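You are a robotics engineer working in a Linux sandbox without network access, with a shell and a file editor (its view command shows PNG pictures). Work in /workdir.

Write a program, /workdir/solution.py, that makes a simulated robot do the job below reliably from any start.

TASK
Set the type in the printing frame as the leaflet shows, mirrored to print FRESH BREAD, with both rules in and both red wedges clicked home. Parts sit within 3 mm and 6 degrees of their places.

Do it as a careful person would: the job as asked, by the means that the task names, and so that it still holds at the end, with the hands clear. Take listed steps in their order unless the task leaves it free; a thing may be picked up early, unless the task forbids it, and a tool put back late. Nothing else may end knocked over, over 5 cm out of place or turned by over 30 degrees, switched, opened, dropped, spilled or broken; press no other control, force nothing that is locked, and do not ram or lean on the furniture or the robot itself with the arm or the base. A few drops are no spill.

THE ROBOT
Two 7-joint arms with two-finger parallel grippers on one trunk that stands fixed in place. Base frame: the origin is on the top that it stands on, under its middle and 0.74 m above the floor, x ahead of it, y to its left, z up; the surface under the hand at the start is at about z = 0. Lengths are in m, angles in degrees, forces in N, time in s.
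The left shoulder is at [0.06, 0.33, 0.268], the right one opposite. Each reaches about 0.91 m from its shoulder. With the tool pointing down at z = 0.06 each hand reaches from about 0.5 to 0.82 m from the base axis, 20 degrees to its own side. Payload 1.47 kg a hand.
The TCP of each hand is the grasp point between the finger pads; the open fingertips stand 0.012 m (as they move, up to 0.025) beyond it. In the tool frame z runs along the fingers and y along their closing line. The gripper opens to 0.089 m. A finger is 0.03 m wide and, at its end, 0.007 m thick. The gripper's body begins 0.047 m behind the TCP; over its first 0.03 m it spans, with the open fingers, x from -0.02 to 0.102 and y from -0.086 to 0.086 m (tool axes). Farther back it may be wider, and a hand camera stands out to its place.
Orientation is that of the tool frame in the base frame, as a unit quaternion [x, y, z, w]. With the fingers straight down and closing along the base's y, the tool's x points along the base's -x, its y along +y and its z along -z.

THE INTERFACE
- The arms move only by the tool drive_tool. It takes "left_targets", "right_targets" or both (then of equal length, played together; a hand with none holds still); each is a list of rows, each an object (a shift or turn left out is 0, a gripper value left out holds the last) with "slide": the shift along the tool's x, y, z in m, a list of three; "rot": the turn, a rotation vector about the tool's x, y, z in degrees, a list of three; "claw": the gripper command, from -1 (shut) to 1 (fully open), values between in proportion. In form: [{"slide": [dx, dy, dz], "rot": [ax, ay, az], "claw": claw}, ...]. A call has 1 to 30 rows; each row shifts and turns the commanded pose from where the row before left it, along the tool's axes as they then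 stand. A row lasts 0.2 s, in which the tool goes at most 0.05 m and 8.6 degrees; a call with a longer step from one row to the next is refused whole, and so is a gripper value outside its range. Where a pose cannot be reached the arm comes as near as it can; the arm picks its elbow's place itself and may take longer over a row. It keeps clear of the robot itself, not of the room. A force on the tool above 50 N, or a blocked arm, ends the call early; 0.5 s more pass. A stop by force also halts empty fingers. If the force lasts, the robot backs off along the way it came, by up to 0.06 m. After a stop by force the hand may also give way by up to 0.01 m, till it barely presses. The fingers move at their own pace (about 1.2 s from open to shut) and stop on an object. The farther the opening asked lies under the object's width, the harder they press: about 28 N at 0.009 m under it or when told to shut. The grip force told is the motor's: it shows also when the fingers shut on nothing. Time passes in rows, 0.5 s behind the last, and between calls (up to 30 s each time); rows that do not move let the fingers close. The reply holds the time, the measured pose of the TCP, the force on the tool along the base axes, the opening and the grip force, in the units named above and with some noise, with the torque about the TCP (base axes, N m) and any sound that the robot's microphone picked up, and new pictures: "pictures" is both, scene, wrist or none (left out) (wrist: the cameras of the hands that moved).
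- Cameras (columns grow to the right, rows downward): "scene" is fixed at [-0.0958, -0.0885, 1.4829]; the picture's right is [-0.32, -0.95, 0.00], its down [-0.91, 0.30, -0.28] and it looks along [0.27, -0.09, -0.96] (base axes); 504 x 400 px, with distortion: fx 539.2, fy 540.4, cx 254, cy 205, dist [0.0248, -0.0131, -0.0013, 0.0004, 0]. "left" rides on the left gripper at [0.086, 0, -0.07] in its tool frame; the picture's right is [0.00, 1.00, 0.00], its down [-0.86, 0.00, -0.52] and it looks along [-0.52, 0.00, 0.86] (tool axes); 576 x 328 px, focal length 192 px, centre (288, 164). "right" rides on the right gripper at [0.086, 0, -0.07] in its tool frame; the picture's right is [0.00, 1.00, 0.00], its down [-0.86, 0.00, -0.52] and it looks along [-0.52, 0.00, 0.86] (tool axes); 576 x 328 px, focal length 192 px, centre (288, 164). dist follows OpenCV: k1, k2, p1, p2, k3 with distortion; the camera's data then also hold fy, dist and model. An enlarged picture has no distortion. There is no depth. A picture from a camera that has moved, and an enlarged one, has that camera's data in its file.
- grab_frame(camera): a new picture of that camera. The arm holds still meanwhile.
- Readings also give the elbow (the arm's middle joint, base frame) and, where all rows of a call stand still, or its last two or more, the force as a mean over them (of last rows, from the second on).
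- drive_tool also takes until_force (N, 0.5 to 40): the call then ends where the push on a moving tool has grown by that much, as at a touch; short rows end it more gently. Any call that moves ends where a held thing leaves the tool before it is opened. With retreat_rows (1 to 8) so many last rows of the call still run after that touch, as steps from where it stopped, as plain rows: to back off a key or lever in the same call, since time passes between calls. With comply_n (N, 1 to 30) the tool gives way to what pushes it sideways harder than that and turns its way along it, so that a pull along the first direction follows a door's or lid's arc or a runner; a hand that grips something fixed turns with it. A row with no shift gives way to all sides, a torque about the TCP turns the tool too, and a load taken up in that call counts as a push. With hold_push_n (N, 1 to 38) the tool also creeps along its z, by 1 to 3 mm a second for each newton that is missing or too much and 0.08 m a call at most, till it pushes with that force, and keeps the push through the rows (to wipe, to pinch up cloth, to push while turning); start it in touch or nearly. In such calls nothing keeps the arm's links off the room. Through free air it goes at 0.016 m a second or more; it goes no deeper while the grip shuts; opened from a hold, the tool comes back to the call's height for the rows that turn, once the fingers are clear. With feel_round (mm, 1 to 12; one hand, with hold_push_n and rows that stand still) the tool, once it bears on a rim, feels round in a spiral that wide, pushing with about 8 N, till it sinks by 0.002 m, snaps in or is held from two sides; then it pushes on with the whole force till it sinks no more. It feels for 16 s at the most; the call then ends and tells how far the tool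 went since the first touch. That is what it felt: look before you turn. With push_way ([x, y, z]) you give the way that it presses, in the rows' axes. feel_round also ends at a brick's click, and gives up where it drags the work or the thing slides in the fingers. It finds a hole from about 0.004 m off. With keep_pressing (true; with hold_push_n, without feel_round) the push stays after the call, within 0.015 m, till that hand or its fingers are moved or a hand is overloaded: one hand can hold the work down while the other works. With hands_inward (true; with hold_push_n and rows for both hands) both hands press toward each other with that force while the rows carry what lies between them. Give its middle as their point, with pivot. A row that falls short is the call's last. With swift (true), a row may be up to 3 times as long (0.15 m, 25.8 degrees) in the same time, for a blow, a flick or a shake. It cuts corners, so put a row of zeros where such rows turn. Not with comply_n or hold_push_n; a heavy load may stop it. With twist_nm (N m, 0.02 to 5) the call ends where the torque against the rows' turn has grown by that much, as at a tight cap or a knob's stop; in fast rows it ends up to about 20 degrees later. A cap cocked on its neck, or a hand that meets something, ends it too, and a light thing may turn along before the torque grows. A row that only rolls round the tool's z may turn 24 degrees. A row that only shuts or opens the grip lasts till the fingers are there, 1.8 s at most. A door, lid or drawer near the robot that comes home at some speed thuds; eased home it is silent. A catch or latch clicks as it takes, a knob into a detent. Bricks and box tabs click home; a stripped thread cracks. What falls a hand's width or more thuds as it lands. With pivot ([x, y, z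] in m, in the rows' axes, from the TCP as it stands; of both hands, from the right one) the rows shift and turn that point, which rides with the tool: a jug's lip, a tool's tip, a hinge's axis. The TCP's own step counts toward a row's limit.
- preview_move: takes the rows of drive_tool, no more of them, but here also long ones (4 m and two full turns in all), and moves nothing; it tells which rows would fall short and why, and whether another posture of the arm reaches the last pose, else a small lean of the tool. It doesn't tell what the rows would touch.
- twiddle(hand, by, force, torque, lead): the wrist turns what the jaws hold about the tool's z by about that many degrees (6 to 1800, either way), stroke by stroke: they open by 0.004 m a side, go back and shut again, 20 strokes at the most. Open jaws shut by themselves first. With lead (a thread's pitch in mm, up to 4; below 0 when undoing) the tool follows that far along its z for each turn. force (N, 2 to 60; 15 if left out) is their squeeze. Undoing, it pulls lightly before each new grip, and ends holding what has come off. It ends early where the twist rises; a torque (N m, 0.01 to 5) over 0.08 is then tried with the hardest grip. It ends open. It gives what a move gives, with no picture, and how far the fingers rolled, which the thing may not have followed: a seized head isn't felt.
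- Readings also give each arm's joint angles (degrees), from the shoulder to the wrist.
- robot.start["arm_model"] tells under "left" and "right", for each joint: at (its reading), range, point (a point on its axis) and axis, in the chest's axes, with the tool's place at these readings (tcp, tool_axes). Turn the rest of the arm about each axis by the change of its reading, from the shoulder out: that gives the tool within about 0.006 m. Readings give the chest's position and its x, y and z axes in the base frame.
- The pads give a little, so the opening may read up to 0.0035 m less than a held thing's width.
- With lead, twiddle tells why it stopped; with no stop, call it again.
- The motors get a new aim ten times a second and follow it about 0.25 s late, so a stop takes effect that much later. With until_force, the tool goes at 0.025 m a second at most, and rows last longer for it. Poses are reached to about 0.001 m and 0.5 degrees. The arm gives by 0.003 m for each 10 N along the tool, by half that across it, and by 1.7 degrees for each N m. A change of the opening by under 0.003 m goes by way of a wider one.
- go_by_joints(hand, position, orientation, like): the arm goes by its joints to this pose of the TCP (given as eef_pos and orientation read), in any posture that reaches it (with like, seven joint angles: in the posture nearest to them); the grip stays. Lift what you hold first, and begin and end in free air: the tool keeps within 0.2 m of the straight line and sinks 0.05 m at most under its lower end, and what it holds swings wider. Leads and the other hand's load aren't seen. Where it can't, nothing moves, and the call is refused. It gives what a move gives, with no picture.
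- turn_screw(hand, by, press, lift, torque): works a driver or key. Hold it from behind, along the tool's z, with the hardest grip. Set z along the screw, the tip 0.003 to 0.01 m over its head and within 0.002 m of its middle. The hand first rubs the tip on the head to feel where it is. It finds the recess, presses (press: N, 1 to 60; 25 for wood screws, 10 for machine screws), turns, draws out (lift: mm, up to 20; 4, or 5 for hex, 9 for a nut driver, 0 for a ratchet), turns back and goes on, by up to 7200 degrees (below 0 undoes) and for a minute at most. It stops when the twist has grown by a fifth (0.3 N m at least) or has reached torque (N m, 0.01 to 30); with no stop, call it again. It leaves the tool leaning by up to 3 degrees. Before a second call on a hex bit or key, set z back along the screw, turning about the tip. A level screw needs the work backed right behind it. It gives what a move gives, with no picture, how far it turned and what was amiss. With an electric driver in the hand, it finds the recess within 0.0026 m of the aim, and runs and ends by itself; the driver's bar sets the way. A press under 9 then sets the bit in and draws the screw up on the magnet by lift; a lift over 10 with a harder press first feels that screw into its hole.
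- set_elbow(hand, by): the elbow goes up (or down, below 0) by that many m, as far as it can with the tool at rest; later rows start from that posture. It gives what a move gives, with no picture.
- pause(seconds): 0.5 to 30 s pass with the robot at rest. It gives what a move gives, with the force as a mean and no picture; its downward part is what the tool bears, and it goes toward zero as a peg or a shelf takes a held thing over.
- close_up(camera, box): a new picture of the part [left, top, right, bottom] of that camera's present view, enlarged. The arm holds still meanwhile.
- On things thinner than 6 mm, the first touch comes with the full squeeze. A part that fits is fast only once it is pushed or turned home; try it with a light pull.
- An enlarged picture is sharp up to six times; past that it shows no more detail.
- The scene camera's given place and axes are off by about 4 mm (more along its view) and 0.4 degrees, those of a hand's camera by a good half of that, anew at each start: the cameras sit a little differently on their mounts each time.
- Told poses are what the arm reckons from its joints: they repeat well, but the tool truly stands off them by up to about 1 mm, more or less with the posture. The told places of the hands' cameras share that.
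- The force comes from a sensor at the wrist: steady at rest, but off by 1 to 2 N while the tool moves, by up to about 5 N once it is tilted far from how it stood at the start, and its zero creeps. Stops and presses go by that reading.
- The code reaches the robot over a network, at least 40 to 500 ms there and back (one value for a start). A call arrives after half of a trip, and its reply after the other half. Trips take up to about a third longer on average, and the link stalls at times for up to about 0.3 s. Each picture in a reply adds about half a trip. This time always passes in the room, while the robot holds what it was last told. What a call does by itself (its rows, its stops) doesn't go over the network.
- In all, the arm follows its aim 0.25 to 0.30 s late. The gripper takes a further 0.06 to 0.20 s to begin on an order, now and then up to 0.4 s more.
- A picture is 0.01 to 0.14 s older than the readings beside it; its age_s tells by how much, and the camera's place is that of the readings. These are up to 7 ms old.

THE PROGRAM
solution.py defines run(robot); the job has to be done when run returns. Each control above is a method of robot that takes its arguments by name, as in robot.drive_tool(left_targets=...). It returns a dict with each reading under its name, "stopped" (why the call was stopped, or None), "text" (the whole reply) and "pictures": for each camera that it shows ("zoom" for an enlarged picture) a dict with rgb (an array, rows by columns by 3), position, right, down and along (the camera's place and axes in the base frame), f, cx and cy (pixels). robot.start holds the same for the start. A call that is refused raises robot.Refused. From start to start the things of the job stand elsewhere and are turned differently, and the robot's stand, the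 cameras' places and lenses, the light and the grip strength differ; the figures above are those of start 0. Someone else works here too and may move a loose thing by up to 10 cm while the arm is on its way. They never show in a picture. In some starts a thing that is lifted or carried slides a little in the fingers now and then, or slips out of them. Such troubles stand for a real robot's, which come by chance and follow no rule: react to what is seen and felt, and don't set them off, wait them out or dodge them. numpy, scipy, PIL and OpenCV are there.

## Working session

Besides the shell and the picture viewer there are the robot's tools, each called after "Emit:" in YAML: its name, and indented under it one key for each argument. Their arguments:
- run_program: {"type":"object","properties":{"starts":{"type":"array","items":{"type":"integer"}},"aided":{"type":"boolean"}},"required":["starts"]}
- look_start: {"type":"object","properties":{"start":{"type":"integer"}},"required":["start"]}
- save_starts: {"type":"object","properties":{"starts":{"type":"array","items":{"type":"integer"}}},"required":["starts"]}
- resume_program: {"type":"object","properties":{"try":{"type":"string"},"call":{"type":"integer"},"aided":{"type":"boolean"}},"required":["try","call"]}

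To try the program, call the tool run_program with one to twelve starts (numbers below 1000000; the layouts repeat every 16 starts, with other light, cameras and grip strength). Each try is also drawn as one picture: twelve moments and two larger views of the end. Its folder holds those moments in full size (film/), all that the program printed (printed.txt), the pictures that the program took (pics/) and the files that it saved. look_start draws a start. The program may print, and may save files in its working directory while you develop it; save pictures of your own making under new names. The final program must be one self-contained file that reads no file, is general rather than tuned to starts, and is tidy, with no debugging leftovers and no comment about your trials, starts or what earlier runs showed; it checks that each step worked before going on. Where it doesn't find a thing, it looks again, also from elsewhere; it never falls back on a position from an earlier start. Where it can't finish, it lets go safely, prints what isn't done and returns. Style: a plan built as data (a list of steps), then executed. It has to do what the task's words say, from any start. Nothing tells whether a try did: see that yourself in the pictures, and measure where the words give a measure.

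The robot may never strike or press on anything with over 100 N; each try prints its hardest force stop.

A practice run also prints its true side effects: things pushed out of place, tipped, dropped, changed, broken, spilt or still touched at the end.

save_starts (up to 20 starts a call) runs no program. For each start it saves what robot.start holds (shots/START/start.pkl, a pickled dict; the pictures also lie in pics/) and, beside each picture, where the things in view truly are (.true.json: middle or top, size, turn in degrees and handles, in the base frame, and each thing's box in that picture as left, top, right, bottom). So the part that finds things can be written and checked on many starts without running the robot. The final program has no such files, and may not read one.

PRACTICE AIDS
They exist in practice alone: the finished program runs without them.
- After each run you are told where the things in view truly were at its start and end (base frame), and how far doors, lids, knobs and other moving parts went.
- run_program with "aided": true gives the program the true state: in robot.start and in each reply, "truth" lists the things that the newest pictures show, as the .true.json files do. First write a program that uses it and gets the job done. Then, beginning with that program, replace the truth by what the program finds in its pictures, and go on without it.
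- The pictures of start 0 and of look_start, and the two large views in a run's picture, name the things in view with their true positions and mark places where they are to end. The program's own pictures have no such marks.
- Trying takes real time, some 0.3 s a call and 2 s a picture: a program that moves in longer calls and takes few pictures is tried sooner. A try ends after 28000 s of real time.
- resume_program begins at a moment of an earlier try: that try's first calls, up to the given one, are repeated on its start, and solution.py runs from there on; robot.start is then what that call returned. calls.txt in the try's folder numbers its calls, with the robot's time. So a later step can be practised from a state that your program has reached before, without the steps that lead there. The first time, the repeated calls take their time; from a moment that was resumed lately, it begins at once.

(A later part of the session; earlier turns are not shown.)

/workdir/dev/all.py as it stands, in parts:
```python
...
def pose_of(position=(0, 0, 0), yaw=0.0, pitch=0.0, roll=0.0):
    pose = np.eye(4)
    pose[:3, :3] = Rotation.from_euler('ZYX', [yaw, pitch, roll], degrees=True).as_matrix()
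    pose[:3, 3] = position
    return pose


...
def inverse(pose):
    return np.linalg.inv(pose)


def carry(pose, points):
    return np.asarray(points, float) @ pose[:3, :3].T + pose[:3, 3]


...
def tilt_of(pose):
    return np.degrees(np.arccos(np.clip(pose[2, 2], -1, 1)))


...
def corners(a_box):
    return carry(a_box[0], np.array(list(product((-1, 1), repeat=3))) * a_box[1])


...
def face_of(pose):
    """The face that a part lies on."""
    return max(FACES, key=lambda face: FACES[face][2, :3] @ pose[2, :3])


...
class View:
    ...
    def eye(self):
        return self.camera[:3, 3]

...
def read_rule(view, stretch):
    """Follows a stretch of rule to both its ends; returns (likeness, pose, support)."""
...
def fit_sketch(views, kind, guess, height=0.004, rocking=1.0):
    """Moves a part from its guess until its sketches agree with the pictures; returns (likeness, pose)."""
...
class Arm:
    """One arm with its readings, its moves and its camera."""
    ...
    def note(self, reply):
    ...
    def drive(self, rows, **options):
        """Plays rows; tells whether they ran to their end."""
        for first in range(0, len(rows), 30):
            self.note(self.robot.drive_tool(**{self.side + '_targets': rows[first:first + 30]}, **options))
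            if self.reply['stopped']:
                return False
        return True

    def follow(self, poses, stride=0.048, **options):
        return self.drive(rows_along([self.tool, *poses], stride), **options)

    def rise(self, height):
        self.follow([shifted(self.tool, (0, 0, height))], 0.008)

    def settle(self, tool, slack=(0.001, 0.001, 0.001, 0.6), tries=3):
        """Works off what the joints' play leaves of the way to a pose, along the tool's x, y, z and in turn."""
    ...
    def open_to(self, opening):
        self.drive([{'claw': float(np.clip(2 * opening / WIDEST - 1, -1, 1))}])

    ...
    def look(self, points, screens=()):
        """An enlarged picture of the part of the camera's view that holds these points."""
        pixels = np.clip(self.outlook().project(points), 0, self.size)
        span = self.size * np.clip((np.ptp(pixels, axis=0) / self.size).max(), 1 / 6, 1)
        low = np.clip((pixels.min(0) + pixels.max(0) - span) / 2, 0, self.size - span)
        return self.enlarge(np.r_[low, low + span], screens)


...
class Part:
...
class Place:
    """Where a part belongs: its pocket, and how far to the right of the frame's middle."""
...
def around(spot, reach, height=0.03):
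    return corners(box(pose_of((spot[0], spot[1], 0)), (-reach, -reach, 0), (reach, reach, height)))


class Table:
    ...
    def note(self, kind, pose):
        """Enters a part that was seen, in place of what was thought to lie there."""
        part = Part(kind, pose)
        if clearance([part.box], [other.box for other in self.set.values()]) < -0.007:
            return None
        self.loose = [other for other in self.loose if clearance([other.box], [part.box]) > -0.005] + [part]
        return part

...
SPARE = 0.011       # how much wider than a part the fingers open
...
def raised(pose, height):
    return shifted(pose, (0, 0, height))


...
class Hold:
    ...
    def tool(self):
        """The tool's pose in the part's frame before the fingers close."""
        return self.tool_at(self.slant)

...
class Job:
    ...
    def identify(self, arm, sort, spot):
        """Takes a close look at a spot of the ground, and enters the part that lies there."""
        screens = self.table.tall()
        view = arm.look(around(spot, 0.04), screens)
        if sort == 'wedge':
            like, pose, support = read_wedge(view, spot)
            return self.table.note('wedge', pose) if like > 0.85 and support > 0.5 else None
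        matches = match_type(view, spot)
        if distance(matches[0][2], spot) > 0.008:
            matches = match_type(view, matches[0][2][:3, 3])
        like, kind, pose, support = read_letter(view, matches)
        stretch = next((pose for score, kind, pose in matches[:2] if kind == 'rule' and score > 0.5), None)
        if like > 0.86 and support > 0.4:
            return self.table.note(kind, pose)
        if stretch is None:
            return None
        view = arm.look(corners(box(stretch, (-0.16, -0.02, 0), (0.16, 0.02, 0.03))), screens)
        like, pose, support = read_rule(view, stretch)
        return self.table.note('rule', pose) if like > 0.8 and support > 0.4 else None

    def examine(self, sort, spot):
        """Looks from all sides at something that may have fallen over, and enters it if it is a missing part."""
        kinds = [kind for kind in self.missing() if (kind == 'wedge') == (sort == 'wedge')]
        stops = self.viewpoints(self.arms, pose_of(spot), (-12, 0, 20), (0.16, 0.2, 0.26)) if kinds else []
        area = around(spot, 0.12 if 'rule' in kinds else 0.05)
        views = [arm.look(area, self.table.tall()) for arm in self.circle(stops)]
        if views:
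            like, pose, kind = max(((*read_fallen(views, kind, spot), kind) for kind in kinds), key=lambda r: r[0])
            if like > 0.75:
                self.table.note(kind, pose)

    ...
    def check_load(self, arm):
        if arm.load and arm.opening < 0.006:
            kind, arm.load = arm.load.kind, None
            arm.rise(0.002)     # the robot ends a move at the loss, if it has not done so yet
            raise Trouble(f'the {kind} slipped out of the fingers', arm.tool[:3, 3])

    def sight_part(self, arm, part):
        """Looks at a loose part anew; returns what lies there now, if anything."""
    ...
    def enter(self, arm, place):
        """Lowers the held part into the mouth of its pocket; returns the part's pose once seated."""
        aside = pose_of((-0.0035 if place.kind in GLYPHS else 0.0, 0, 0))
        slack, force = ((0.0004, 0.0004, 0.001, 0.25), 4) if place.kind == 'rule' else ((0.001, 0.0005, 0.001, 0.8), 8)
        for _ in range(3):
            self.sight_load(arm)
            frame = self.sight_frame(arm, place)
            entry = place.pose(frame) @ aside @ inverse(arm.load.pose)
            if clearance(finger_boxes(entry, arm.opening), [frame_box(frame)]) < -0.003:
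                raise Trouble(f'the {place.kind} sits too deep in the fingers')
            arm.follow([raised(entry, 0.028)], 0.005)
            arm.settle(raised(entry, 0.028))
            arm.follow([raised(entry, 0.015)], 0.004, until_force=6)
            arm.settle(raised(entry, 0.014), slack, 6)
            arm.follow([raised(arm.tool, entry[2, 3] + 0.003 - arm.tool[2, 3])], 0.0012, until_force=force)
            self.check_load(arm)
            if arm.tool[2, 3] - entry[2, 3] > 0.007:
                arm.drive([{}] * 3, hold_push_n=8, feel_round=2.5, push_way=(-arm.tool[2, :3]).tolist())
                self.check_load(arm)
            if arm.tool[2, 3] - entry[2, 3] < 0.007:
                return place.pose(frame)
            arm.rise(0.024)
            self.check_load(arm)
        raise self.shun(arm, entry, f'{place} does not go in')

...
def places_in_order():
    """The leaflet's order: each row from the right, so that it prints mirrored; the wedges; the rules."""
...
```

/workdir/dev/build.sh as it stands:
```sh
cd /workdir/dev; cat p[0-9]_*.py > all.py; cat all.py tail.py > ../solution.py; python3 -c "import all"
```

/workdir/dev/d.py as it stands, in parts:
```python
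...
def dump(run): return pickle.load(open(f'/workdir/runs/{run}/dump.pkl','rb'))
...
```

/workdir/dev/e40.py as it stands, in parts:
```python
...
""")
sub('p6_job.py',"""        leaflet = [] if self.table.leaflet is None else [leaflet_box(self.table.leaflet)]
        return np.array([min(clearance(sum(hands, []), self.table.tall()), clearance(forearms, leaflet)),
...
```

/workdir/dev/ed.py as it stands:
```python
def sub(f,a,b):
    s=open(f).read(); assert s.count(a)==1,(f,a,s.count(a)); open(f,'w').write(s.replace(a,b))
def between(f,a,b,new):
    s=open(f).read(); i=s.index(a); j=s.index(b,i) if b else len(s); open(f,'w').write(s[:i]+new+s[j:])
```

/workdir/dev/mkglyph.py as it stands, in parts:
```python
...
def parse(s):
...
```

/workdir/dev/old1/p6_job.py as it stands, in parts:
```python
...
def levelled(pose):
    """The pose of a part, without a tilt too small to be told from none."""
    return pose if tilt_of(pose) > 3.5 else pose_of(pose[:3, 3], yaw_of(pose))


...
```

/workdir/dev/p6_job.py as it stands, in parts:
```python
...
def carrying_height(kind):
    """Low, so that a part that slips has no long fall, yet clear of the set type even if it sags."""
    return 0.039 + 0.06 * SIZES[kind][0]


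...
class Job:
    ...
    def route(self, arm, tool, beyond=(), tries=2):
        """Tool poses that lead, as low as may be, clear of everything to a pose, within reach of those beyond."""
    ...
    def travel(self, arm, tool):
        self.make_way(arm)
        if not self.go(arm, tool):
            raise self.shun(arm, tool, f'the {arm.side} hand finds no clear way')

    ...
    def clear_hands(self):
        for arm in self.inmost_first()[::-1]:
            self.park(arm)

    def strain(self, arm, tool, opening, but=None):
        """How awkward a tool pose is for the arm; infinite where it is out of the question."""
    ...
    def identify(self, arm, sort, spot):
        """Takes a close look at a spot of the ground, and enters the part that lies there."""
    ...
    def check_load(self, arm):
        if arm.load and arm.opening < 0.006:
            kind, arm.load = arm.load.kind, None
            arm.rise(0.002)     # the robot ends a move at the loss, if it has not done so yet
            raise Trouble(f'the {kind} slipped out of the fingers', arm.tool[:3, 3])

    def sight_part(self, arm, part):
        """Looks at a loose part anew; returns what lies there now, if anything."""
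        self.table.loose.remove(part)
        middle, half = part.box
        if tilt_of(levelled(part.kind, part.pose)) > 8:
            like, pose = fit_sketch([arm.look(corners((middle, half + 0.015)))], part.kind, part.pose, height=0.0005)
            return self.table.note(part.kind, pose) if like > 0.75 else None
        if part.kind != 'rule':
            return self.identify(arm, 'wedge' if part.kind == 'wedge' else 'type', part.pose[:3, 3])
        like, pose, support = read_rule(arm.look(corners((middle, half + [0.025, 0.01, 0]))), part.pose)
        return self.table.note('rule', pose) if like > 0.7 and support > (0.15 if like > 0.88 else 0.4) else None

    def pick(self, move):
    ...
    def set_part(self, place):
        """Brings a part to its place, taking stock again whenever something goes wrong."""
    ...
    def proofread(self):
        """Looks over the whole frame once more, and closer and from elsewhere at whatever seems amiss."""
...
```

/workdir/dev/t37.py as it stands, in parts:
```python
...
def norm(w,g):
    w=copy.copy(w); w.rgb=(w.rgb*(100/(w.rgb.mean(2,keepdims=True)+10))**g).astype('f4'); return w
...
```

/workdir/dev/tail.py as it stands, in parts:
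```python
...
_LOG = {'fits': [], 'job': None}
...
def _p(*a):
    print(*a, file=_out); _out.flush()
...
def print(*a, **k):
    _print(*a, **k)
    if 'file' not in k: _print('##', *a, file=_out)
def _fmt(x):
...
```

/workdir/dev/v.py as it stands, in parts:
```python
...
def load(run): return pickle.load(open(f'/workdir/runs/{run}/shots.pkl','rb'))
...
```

View /tmp/a.png

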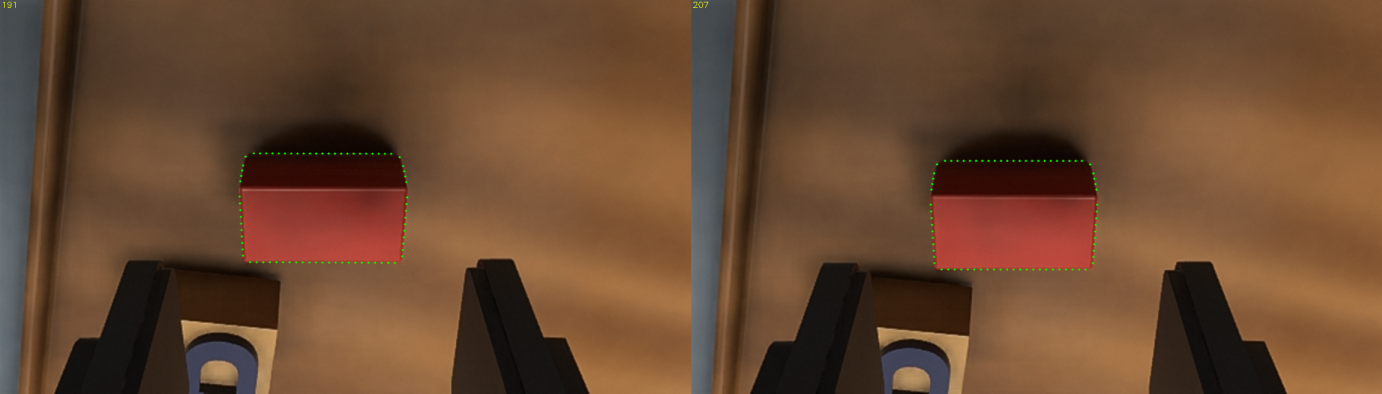

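```bash
cd /workdir/runs; for f in 0[12][0-9]_*/log.txt; do if ! grep -q "^DROP" $f; then grep -v "identify.*None" $f | cut -c1-200 | awk -v f=${f%/log.txt} '{a[NR]=$0} END{for(i=1;i<=NR;i++) if(a[i] ~ /slipped out/){print "== " f " " a[i]; print "   prev: " a[i-1]; n=0; for(j=i+1;j<=NR&&n<1;j++) if(a[j] ~ /^> pick/){print "   next: " a[j]; n++}}}'; fi; done | sed 's/Hold(kind=//; s/slant=0, depth=0.007, slide=0.0//; s/## Trouble with //' | cut -c1-190
```

```text
== 013_start5 ## the wedge in the near row: the wedge slipped out of the fingers
   prev:     drive 45 {} <0.1340 0.0561 0.3196 y-155.9 t168.0> F [-0.1, 0.0, -0.1] w 0.0 row 2 (left hand): the held thing left the tool 
   next: > pick (right, Part(wedge <0.2700 0.0969 -0.0074 y-96.6 t10.0>), 'wedge', turn=0, pitch=0), <0.2700 0.0969 -0.0074 y-96.6 t10.0>) t=534 cpu=25
== 017_start5 the F in the far row: the F slipped out of the fingers.
   prev:     drive 23 {} <0.1139 -0.1213 0.0765 y142.6 t179.7> F [0.2, 0.2, 0.8] w 0.0 row 3 (right hand): the held thing left the tool 
   next: > pick (Move(3.3 right 'F', face='foot', turn=0, pitch=0) <0.1055 -0.1237 -0.0009 y137.6 t0.0> <0.2875 -0.1192 0.0080 y-89.7 t0.0>)) t=134 cpu=16 sw [18, 8]
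== 017_start5 the A in the near row: the A slipped out of the fingers.
   prev:     drive 13 {} <0.1894 0.0623 0.0786 y-89.8 t179.6> F [-0.3, -0.4, 0.4] w 0.0 row 11 (left hand): the held thing left the tool 
   next: > pick (Move(4.7 left 'A', face='near end', turn=180, pitch=-12) <0.1577 0.0802 0.0176 y-86.7 t90.0> <0.1400 0.1912 0.0180 y-0.0 t90.0>)) t=518 cpu=48 sw [37, 19]
== 017_start5 the A in the near row: the A slipped out of the fingers.
   prev:     drive 6 {'until_force': 6} <0.1469 0.0765 0.0556 y92.9 t168.1> F [0.1, -0.4, 0.1] w 0.0337  
   next: > pick (Move(4.9 left 'A', face='right side', turn=180, pitch=24) <0.1770 0.0798 0.0239 y-102.7 t128.2> <0.3088 0.1200 0.0166 y-0.0 t90.0>)) t=574 cpu=55 sw [34, 19]
== 021_start106 the E in the far row: the E slipped out of the fingers.
   prev:     drive 8 {} <0.3605 0.0673 0.0772 y93.1 t180.0> F [-0.2, 0.2, -0.6] w 0.0 row 8 (left hand): the held thing left the tool 
   next: > pick (Move(0.4 left 'E', face='foot', turn=180, pitch=0, ) <0.4563 0.5286 0.0017 y107.6 t0.0> <0.3368 0.0904 0.0080 y-90.0 t0.0>)) t=279 cpu=26 sw [6, 20]
== 021_start106 the S in the far row: the S slipped out of the fingers.
   prev: > insert (left, the S in the far row) t=323 cpu=27 sw [44, 20]
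   next: > pick (Move(0.2 right 'S', face='foot', turn=0, pitch=0, ) <0.3971 0.1024 0.0177 y-77.0 t0.0> <0.3368 0.1199 0.0080 y-90.0 t0.0>)) t=337 cpu=28 sw [10, 20]
== 021_start107 the wedge in the far row: the wedge slipped out of the fingers.
   prev:     drive 19 {} <0.3783 -0.3230 0.0775 y-130.2 t179.6> F [0.3, -0.2, 0.1] w 0.0 row 12 (right hand): the held thing left the tool 
   next: > pick (Move(0.3 left 'wedge', face='foot', turn=180, pitch=0, ) <0.3917 0.2955 0.0024 y69.1 t0.0> <0.3375 -0.1236 0.0080 y-90.0 t0.0>)) t=537 cpu=31 sw [19, 3
== 021_start111 the R in the near row: the R slipped out of the fingers.
   prev:     drive 30 {} <0.1963 -0.1409 0.0762 y-101.4 t179.6> F [-0.1, -0.1, 0.2] w 0.0 row 30 (right hand): the held thing left the tool 
   next: > pick (Move(2.6 right 'R', face='foot', turn=180, pitch=0, slant=-15, depth=0.0042, slide=-0.009) <0.1923 -0.1288 0.0156 y-78.9 t26.2> <0.3500 -0.1800 0.0000 y-0.0 t0.0>)) t=668 cp
== 022_start113 the rule in the far slot: the rule slipped out of the fingers.
   prev:     drive 4 {} <0.3941 0.1435 0.0860 y-104.3 t179.8> F [0.8, 0.3, 0.4] w 0.0 row 4 (right hand): the held thing left the tool 
   next: > pick (Move(0.1 right 'rule', face='foot', turn=0, pitch=0, ) <0.3803 0.0099 0.0017 y-177.2 t0.0> <0.3298 0.1444 0.0080 y-90.1 t0.0>)) t=747 cpu=55 sw [18, 32
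== 022_start115 the B in the near row: the B slipped out of the fingers.
   prev:     drive 31 {} <0.2824 0.1289 0.0778 y-90.0 t179.7> F [0.4, 0.3, -0.3] w 0.0 row 1 (right hand): the held thing left the tool 
   next: > pick (Move(12.5 left 'B', face='left side', turn=0, pitch=-30, ) <0.2835 0.1371 0.0243 y-89.0 t90.0> <0.2600 0.0300 0.0000 y90.0 t0.0>)) t=513 cpu=43 sw [1, 
== 023_start133 the F in the far row: the F slipped out of the fingers.
   prev:     drive 23 {} <0.1113 -0.1245 0.0767 y139.8 t179.8> F [-0.1, -0.1, -0.1] w 0.0 row 2 (right hand): the held thing left the tool 
   next: > pick (Move(3.2 right 'F', face='foot', turn=0, pitch=0, ) <0.1076 -0.1247 -0.0008 y138.0 t0.0> <0.2870 -0.1198 0.0080 y-89.9 t0.0>)) t=158 cpu=28 sw [25, 6]
== 023_start135 the A in the near row: the A slipped out of the fingers.
   prev:     drive 16 {} <0.2809 0.0230 0.0774 y91.2 t179.7> F [-0.6, 0.0, 0.7] w 0.0 row 16 (left hand): the held thing left the tool 
   next: > pick (Move(0.1 left 'A', face='foot', turn=180, pitch=0, ) <0.2474 0.0409 0.0189 y-63.3 t0.0> <0.2828 0.0226 0.0080 y-90.2 t0.0>)) t=595 cpu=36 sw [24, 26]
== 023_start137 the rule in the near slot: the rule slipped out of the fingers.
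   prev:     drive 5 {} <0.3274 0.0898 0.0865 y161.8 t176.3> F [0.2, -0.2, -0.2] w 0.0 row 5 (right hand): the held thing left the tool 
   next: > pick (Move(12.2 right 'rule', face='far end', turn=180, pitch=-30, ) <0.3286 0.0972 0.0056 y-50.0 t90.0> <0.2112 0.0900 0.0801 y-0.0 t90.0>)) t=982 cpu=54 sw
== 025_start163 the H in the far row: the H slipped out of the fingers.
   prev:     drive 1 {} <0.0979 -0.1184 0.0770 y-133.8 t179.7> F [-0.1, -0.1, -0.4] w 0.0 row 1 (right hand): the held thing left the tool 
   next: > pick (Move(3.9 right 'H', face='foot', turn=0, pitch=0, ) <0.0941 -0.1193 -0.0013 y-134.9 t0.0> <0.3365 0.2500 0.0080 y-90.1 t0.0>)) t=686 cpu=87 sw [19, 20]
== 025_start163 the rule in the far slot: the rule slipped out of the fingers.
   prev:     drive 10 {'until_force': 4} <0.3805 0.1954 0.0541 y89.8 t179.3> F [-0.4, 0.5, 1.4] w 0.0039 row 8 (left hand): TOUCH 
   next: > pick (Move(1.7 left 'rule', face='foot', turn=180, pitch=0, ) <0.4045 0.1937 0.0196 y0.4 t12.1> <0.3797 0.1935 0.0080 y-90.1 t0.0>)) t=1695 cpu=233 sw [23, 1
== 025_start166 the rule in the far slot: the rule slipped out of the fingers.
   prev:     drive 3 {'hold_push_n': 8, 'feel_round': 2.5} <0.3755 -0.0588 0.0556 y90.0 t179.1> F [-0.7, 0.5, 0.3] w 0.0 row 3 (left hand): the held thing left the tool ['the left tool went 
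   next: > pick (Move(0.1 left 'rule', face='foot', turn=180, pitch=0, ) <0.3802 -0.0563 0.0104 y-90.0 t0.0> <0.3798 -0.0548 0.0080 y-89.9 t0.0>)) t=642 cpu=41 sw [63, 
```

```bash
cd /workdir/dev; mkdir -p old5; cp p*.py all.py old5/; cat > e50.py <<'E'
from ed import *
f='p6_job.py'
sub(f,"""            kind, arm.load = arm.load.kind, None
            arm.rise(0.002)""","""            kind, arm.load = arm.load.kind, None
            if arm.opening > 0.002:     # it still hangs by its raised ink
                arm.follow([raised(arm.tool, 0.043 - arm.tool[2, 3])], 0.002, until_force=3)
                arm.open_to(SPARE)
            arm.rise(0.002)""")
sub(f,"if like > 0.85 and support > 0.5 else None","if like > 0.85 and support > 0.4 else None")
sub(f,"""        if views:
            like, pose, kind""","""        if len(views) > 1:
            like, pose, kind""")
sub(f,"""            arm.follow([raised(entry, 0.015)], 0.004, until_force=6)
            arm.settle(raised(entry, 0.014), slack, 6)
            arm.follow([raised(arm.tool, entry[2, 3] + 0.003 - arm.tool[2, 3])], 0.0012, until_force=force)
""","""            if arm.follow([raised(entry, 0.015)], 0.004, until_force=6) or arm.tool[2, 3] < entry[2, 3] + 0.018:
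                arm.settle(raised(entry, 0.014), slack, 6)
            arm.follow([raised(arm.tool, entry[2, 3] + 0.003 - arm.tool[2, 3])], 0.0012, until_force=force)
""")
E
python3 e50.py; grep -h -A1 "until_force': 6} " ../runs/02[1-5]_*/log.txt | grep -B1 "settle" | grep TOUCH | cut -c1-150; grep -n "on_frame" p*.py; grep -n "until_force" ../runs/025_start163/calls.txt | head -3; sed -n 1,5p ../runs/025_start163/calls.txt | cut -c1-200
```

```text
p5_table.py:82:    def on_frame(self, spot):
p5_table.py:87:        ground = 0.014 if self.on_frame(point) else 0.002
p6_job.py:599:        parts = [part for part in parts if self.table.on_frame(part.pose[:3, 3])] or parts
1 0.2 s preview_move
2 4.7 s drive_tool
3 5.0 s preview_move
4 11.9 s drive_tool
5 13.3 s drive_tool
```

```bash
cd /workdir/runs; for r in 025_start160 025_start162 025_start164 025_start169 025_start170 025_start175; do echo $r $(grep mount $r/log.txt | tail -1 | sed 's/.*frame//; s/res.*//'); grep "^> set_part" $r/log.txt | sed 's/cpu.*//; s/> set_part (the//; s/in the//' | tr '\n' ';'; echo; done; sed -n 400,410p 025_start160/calls.txt | cut -c1-160
```

```text
025_start160 <0.3102 -0.1998 0.0000 y-89.7 t0.0>
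 F  far row) t=148 ; R  far row) t=201 ; E  far row) t=242 ; S  far row) t=288 ; H  far row) t=339 ; B  near row) t=387 ; R  near row) t=428 ; E  near row) t=475 ; A  near row) t=527 ; D  near row) t=570 ; wedge  far row) t=608 ; wedge  near row) t=655 ; rule  far slot) t=735 ; rule  near slot) t=768 ;
025_start162 <0.3109 -0.1988 0.0000 y-90.0 t0.0>
 F  far row) t=109 ; R  far row) t=148 ; E  far row) t=181 ; S  far row) t=214 ; H  far row) t=270 ; B  near row) t=331 ; R  near row) t=362 ; E  near row) t=394 ; A  near row) t=432 ; D  near row) t=473 ; wedge  far row) t=516 ; wedge  near row) t=557 ; rule  far slot) t=593 ; rule  near slot) t=630 ;
025_start164 <0.3110 0.0004 0.0000 y-90.1 t0.0>
 F  far row) t=195 ; R  far row) t=241 ; E  far row) t=283 ; S  far row) t=333 ; H  far row) t=382 ; B  near row) t=422 ; R  near row) t=464 ; E  near row) t=508 ; A  near row) t=560 ; D  near row) t=607 ; wedge  far row) t=660 ; wedge  near row) t=694 ; rule  far slot) t=783 ; rule  near slot) t=816 ;
025_start169 <0.2603 -0.0494 0.0000 y-90.0 t0.0>
 F  far row) t=127 ; R  far row) t=162 ; E  far row) t=194 ; S  far row) t=233 ; H  far row) t=271 ; B  near row) t=305 ; R  near row) t=338 ; E  near row) t=374 ; A  near row) t=455 ; D  near row) t=530 ; wedge  far row) t=562 ; wedge  near row) t=596 ; rule  far slot) t=633 ; rule  near slot) t=667 ;
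025_start170 <0.3098 0.1006 0.0000 y-90.0 t0.0>
 F  far row) t=135 ; R  far row) t=178 ; E  far row) t=223 ; S  far row) t=247 ; H  far row) t=275 ; B  near row) t=314 ; R  near row) t=353 ; E  near row) t=384 ; A  near row) t=425 ; D  near row) t=458 ; wedge  far row) t=509 ; wedge  near row) t=543 ; rule  far slot) t=578 ; rule  near slot) t=615 ;
025_start175 <0.2105 -0.0989 0.0000 y-90.4 t0.0>
 F  far row) t=190 ; R  far row) t=235 ; E  far row) t=277 ; S  far row) t=330 ; H  far row) t=433 ; B  near row) t=509 ; R  near row) t=559 ; E  near row) t=604 ; A  near row) t=643 ; D  near row) t=695 ; wedge  far row) t=759 ; wedge  near row) t=795 ; rule  far slot) t=841 ; rule  near slot) t=886 ;
400 643.0 s drive_tool
401 644.7 s drive_tool
402 645.8 s drive_tool
403 648.8 s drive_tool
404 650.6 s drive_tool
405 652.8 s drive_tool
406 655.0 s drive_tool
407 655.5 s close_up
408 656.1 s close_up
409 656.8 s preview_move
410 661.7 s drive_tool
```

```bash
cd /workdir/dev; cat > e51.py <<'E'
from ed import *
f='p6_job.py'
sub(f,""", until_force=6) or arm.tool[2, 3] < entry[2, 3] + 0.018:""",""", until_force=6):""")
sub(f,"""        if tilt_of(levelled(part.kind, part.pose)) > 8:
            like, pose = fit_sketch([arm.look(corners((middle, half + 0.015)))], part.kind, part.pose, height=0.0005)
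            return self.table.note(part.kind, pose) if like > 0.75 else None
        if part.kind != 'rule':
            return self.identify(arm, 'wedge' if part.kind == 'wedge' else 'type', part.pose[:3, 3])
        like, pose, support = read_rule(arm.look(corners((middle, half + [0.025, 0.01, 0]))), part.pose)
        return self.table.note('rule', pose) if like > 0.7 and support > (0.15 if like > 0.88 else 0.4) else None
""","""        if part.kind == 'rule' and face_of(part.pose) == 'foot':
            like, pose, support = read_rule(arm.look(corners((middle, half + [0.025, 0.01, 0]))), part.pose)
            return self.table.note('rule', pose) if like > 0.7 and support > (0.15 if like > 0.88 else 0.4) else None
        if tilt_of(levelled(part.kind, part.pose)) < 8:
            return self.identify(arm, 'wedge' if part.kind == 'wedge' else 'type', part.pose[:3, 3])
        like, pose = fit_sketch([arm.look(corners((middle, half + 0.015)))], part.kind, part.pose, height=0.0005)
        return self.table.note(part.kind, pose) if like > 0.75 else None
""")
E
python3 e51.py; sh build.sh
cat > top.py <<'E'

# ---- harness: goes on from a moment of an earlier try, and drops the load on the set type
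import random
_RND = random.Random(SEED)
_DROPPED, _LAST = {}, [None]
class Stuck(Exception): pass
_ins = Job.insert
def _ins2(self, arm, place):
    if _DROPPED.get(place, 0) < TIMES.get(place.kind, 0):
        for _ in range(30):
            other = _RND.choice(list(self.table.set.values()))
            spot = other.pose[:3, 3] + [_RND.uniform(-.02, .02), _RND.uniform(-.015, .015), 0]
            spot[2] = carrying_height(place.kind)
            pose = pose_of(spot, _RND.uniform(0, 360))
            lean = _RND.choice(LEANS)
            if lean:
                a = _RND.uniform(0, 360) if place.kind != 'rule' else _RND.choice((0, 180))
                pose = raised(pose, 0.012) @ pose_of(yaw=a) @ pose_of(roll=lean) @ pose_of(yaw=-a)
            tool = pose @ inverse(arm.load.pose)
            if self.strain(arm, tool, arm.opening) < 9 and self.route(arm, tool):
                break
        _DROPPED[place] = _DROPPED.get(place, 0) + 1
        self.travel(arm, tool)
        arm.open_to(arm.opening + 0.01); arm.drive([{}] * 2); arm.rise(0.004 + (0.02 if lean else 0)); arm.open_to(0)
        _p('DROP', place, 'lean', lean, _fmt(pose), 'frame-local', carry(inverse(self.table.frame), spot) * 1000)
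        _LAST[0] = (arm.reply['clock'], place.kind, spot)
        arm.look(around(spot, 0.08))
        self.check_load(arm)
    return _ins(self, arm, place)
Job.insert = _ins2
_enl3 = Arm.enlarge
def _enl4(self, window, screens=()):
    if _LAST[0] and self.reply['clock'] > _LAST[0][0] + CAP: raise Stuck()
    return _enl3(self, window, screens)
Arm.enlarge = _enl4
class Spy:
    def __init__(self, robot): self.__dict__['robot'] = robot; self.__dict__['said'] = set()
    def __getattr__(self, name):
        f = getattr(self.robot, name)
        if name != 'close_up': return f
        def g(**k):
            r = f(**k)
            if _LAST[0]:
                for t in r.get('truth', []):
                    key = str({k: v for k, v in t.items() if k != 'box'})
                    c = t.get('middle', t.get('top'))
                    if c and np.hypot(c[0] - _LAST[0][2][0], c[1] - _LAST[0][2][1]) < 0.08 and key not in self.said:
                        self.said.add(key); _p('TRUTH', key[:220])
            return r
        return g
def run(robot):
    robot.start = pickle.load(open('/workdir/shots/%d/start.pkl' % START, 'rb'))
    job = Job(Spy(robot), places_in_order())
    reply = robot.pause(seconds=0.5)
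    D = pickle.load(open('/workdir/runs/%s/dump.pkl' % RUN, 'rb'))
    T = job.table
    T.frame, T.leaflet = D['frame'], D['leaflet']
    T.set = {Place(k, po, x): Part(k, p) for k, po, x, p in D['set'][:DONE]}
    mounts = []
    for p in D['pics']:
        if not np.allclose(p['mount'], np.eye(4)) and not any(np.allclose(p['mount'], m) for m in mounts): mounts.append(p['mount'])
    for a in job.arms:
        a.note(reply)
        line = [l for l in open('/workdir/runs/%s/log.txt' % RUN) if 'mount' in l][job.arms.index(a)]
        first = np.array(line.split('[')[1].split(']')[0].split(), float) / 1000
        a.mount = min(mounts, key=lambda m: np.linalg.norm(m[:3, 3] - first))
    try:
        for place in [p for p in job.places if p not in T.set][:COUNT]:
            _LAST[0] = None
            job.set_part(place)
        _LAST[0] = None
        job.proofread() if len(T.set) == 14 else None
        job.clear_hands()
    except (Stuck, Trouble):
        _p(traceback.format_exc())
    finally:
        pickle.dump(dict(pics=_PICS, fits=_LOG['fits'], frame=T.frame, leaflet=T.leaflet, loose=[(p.kind, p.pose) for p in T.loose], set=[(k.kind, k.pocket, k.x, p.pose) for k, p in T.set.items()]), open('dump.pkl', 'wb'))
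E
awk '$2>=425 && $2<=440' ../runs/025_start162/calls.txt; ls ../shots | tr '\n' ' '; python3 - <<'E'
import json,glob
f=sorted(glob.glob('/workdir/shots/4/**/*.true.json',recursive=True))[0]; print(open(f).read()[:900])
E
```

```text
318 425.5 s drive_tool
319 427.1 s drive_tool
320 428.8 s drive_tool
321 430.5 s drive_tool
322 432.4 s drive_tool
323 432.7 s close_up
324 433.0 s close_up
325 433.4 s preview_move
326 438.0 s drive_tool
0 1 10 11 12 13 14 15 2 20 3 4 5 6 7 8 9 {"time_s": 0.0, "things": [{"name": "letter f block", "centre": [0.307, -0.39, 0.016], "size": [0.026, 0.036, 0.023], "yaw": 120.0, "tilt": 0, "foot_top_z": [0.004, 0.027]}, {"name": "letter r block", "centre": [0.381, -0.402, 0.016], "size": [0.032, 0.036, 0.023], "yaw": 153.0, "tilt": 0, "foot_top_z": [0.004, 0.027], "box": [0, 0, 38, 33]}, {"name": "letter e block", "centre": [0.125, -0.193, 0.012], "size": [0.029, 0.036, 0.023], "yaw": -3.0, "tilt": 0, "foot_top_z": [0.0, 0.023]}, {"name": "letter s block", "centre": [0.154, 0.071, 0.012], "size": [0.03, 0.036, 0.023], "yaw": 35.0, "tilt": 0, "foot_top_z": [0.0, 0.023]}, {"name": "letter h block", "centre": [0.351, -0.162, 0.012], "size": [0.03, 0.036, 0.023], "yaw": -19.0, "tilt": 0, "foot_top_z": [0.0, 0.023], "box": [165, 0, 183, 7]}, {"name": "letter b block", "centre": [0.331, -0.505, 0.012], "size": [0.031, 0.036, 0.023], "yaw"
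```

Emit:
save_starts:
  starts: [162,170]

```text
shots/162: start.pkl, pics/000_scene.true.json, pics/000_right.true.json, pics/000_left.true.json
shots/170: start.pkl, pics/000_scene.true.json, pics/000_right.true.json, pics/000_left.true.json
```

```bash
cd /workdir/dev; sed -i "s/t.get('middle', t.get('top'))/t.get('centre')/" top.py; cat > mk.sh <<'E'
# usage: sh mk.sh "python assignments"
cd /workdir/dev; sh build.sh; { echo; echo "$1"; cat top.py; } >> ../solution.py
E
sh mk.sh "START, RUN, DONE, COUNT, SEED, CAP, LEANS, TIMES = 162, '025_start162', 8, 6, 1, 330, (0, 0, 50), {'A': 3, 'D': 3, 'wedge': 2, 'rule': 3}"; python3 -c "import ast;ast.parse(open('/workdir/solution.py').read())"
```

```text
(no output)
```

Emit:
resume_program:
  try: "025_start162"
  call: 324
  aided: true

```text
start 162: the program ran to its end; ended at 1695 s after 755 calls; force stops 0; side effects: none; picture: runs/027_start162/film.png
truly, at the start (base frame, m): letter f block middle [0.442, -0.614, 0.016], turned -6.0 degrees; letter r block middle [0.295, -0.358, 0.012], turned 142.0 degrees; letter e block middle [0.446, -0.327, 0.012], turned 170.0 degrees; letter s block middle [0.133, -0.006, 0.012], turned 89.0 degrees; letter h block middle [0.521, -0.441, 0.012], turned 164.0 degrees; letter b block middle [0.306, -0.543, 0.016], turned -49.0 degrees; letter r block middle [0.516, -0.567, 0.015], turned -44.0 degrees; letter e block middle [0.291, 0.175, 0.016], turned 91.0 degrees; letter a block middle [0.291, 0.073, 0.016], turned -3.0 degrees; letter d block middle [0.191, 0.152, 0.016], turned 128.0 degrees; line rule middle [0.416, -0.034, 0.012], turned 2.0 degrees; line rule middle [0.475, -0.199, 0.012], turned -121.0 degrees; locking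 wedge middle [0.236, -0.365, 0.011], turned -87.0 degrees; locking wedge middle [0.079, 0.091, 0.011], turned 20.0 degrees; letter p block middle [0.355, -0.453, 0.016], turned -173.0 degrees; type tray middle [0.355, -0.525, 0.006], turned -90.0 degrees
truly, at the end (base frame, m): letter f block middle [0.337, -0.269, 0.02], turned -90.0 degrees; letter r block middle [0.337, -0.239, 0.02], turned -90.0 degrees; letter e block middle [0.337, -0.208, 0.02], turned -89.0 degrees; letter s block middle [0.337, -0.177, 0.02], turned -91.0 degrees; letter h block middle [0.337, -0.151, 0.023], turned 66.0 degrees; letter b block middle [0.283, -0.271, 0.02], turned -90.0 degrees; letter r block middle [0.283, -0.24, 0.02], turned -90.0 degrees; letter e block middle [0.283, -0.21, 0.02], turned -90.0 degrees; letter a block middle [0.284, -0.179, 0.02], turned -90.0 degrees; letter d block middle [0.282, -0.146, 0.02], turned -90.0 degrees; line rule middle [0.416, -0.034, 0.012], turned 2.0 degrees; line rule middle [0.476, -0.199, 0.012], turned -121.0 degrees; locking wedge middle [0.301, -0.135, 0.039], turned -139.0 degrees; locking wedge middle [0.337, -0.124, 0.019], turned 90.0 degrees; letter p block middle [0.355, -0.453, 0.016], turned -173.0 degrees; leaflet middle [0.663, -0.221, 0.133], turned -91.0 degrees
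Trouble with the A in the near row: the A slipped out of the fingers.
Trouble with the A in the near row: the A slipped out of the fingers.
Trouble with the A in the near row: the A slipped out of the fingers.
Trouble with the D in the near row: the D slipped out of the fingers.
Trouble with the D in the near row: the D slipped out of the fingers.
Trouble with the D in the near row: the D slipped out of the fingers.
Trouble with the wedge in the far row: the wedge slipped out of the fingers.
Trouble with the wedge in the far row: the wedge slipped out of the fingers.
Trouble with the wedge in the far row: the wedge does not click home.
Trouble with the wedge in the near row: the wedge slipped out of the fingers.
```

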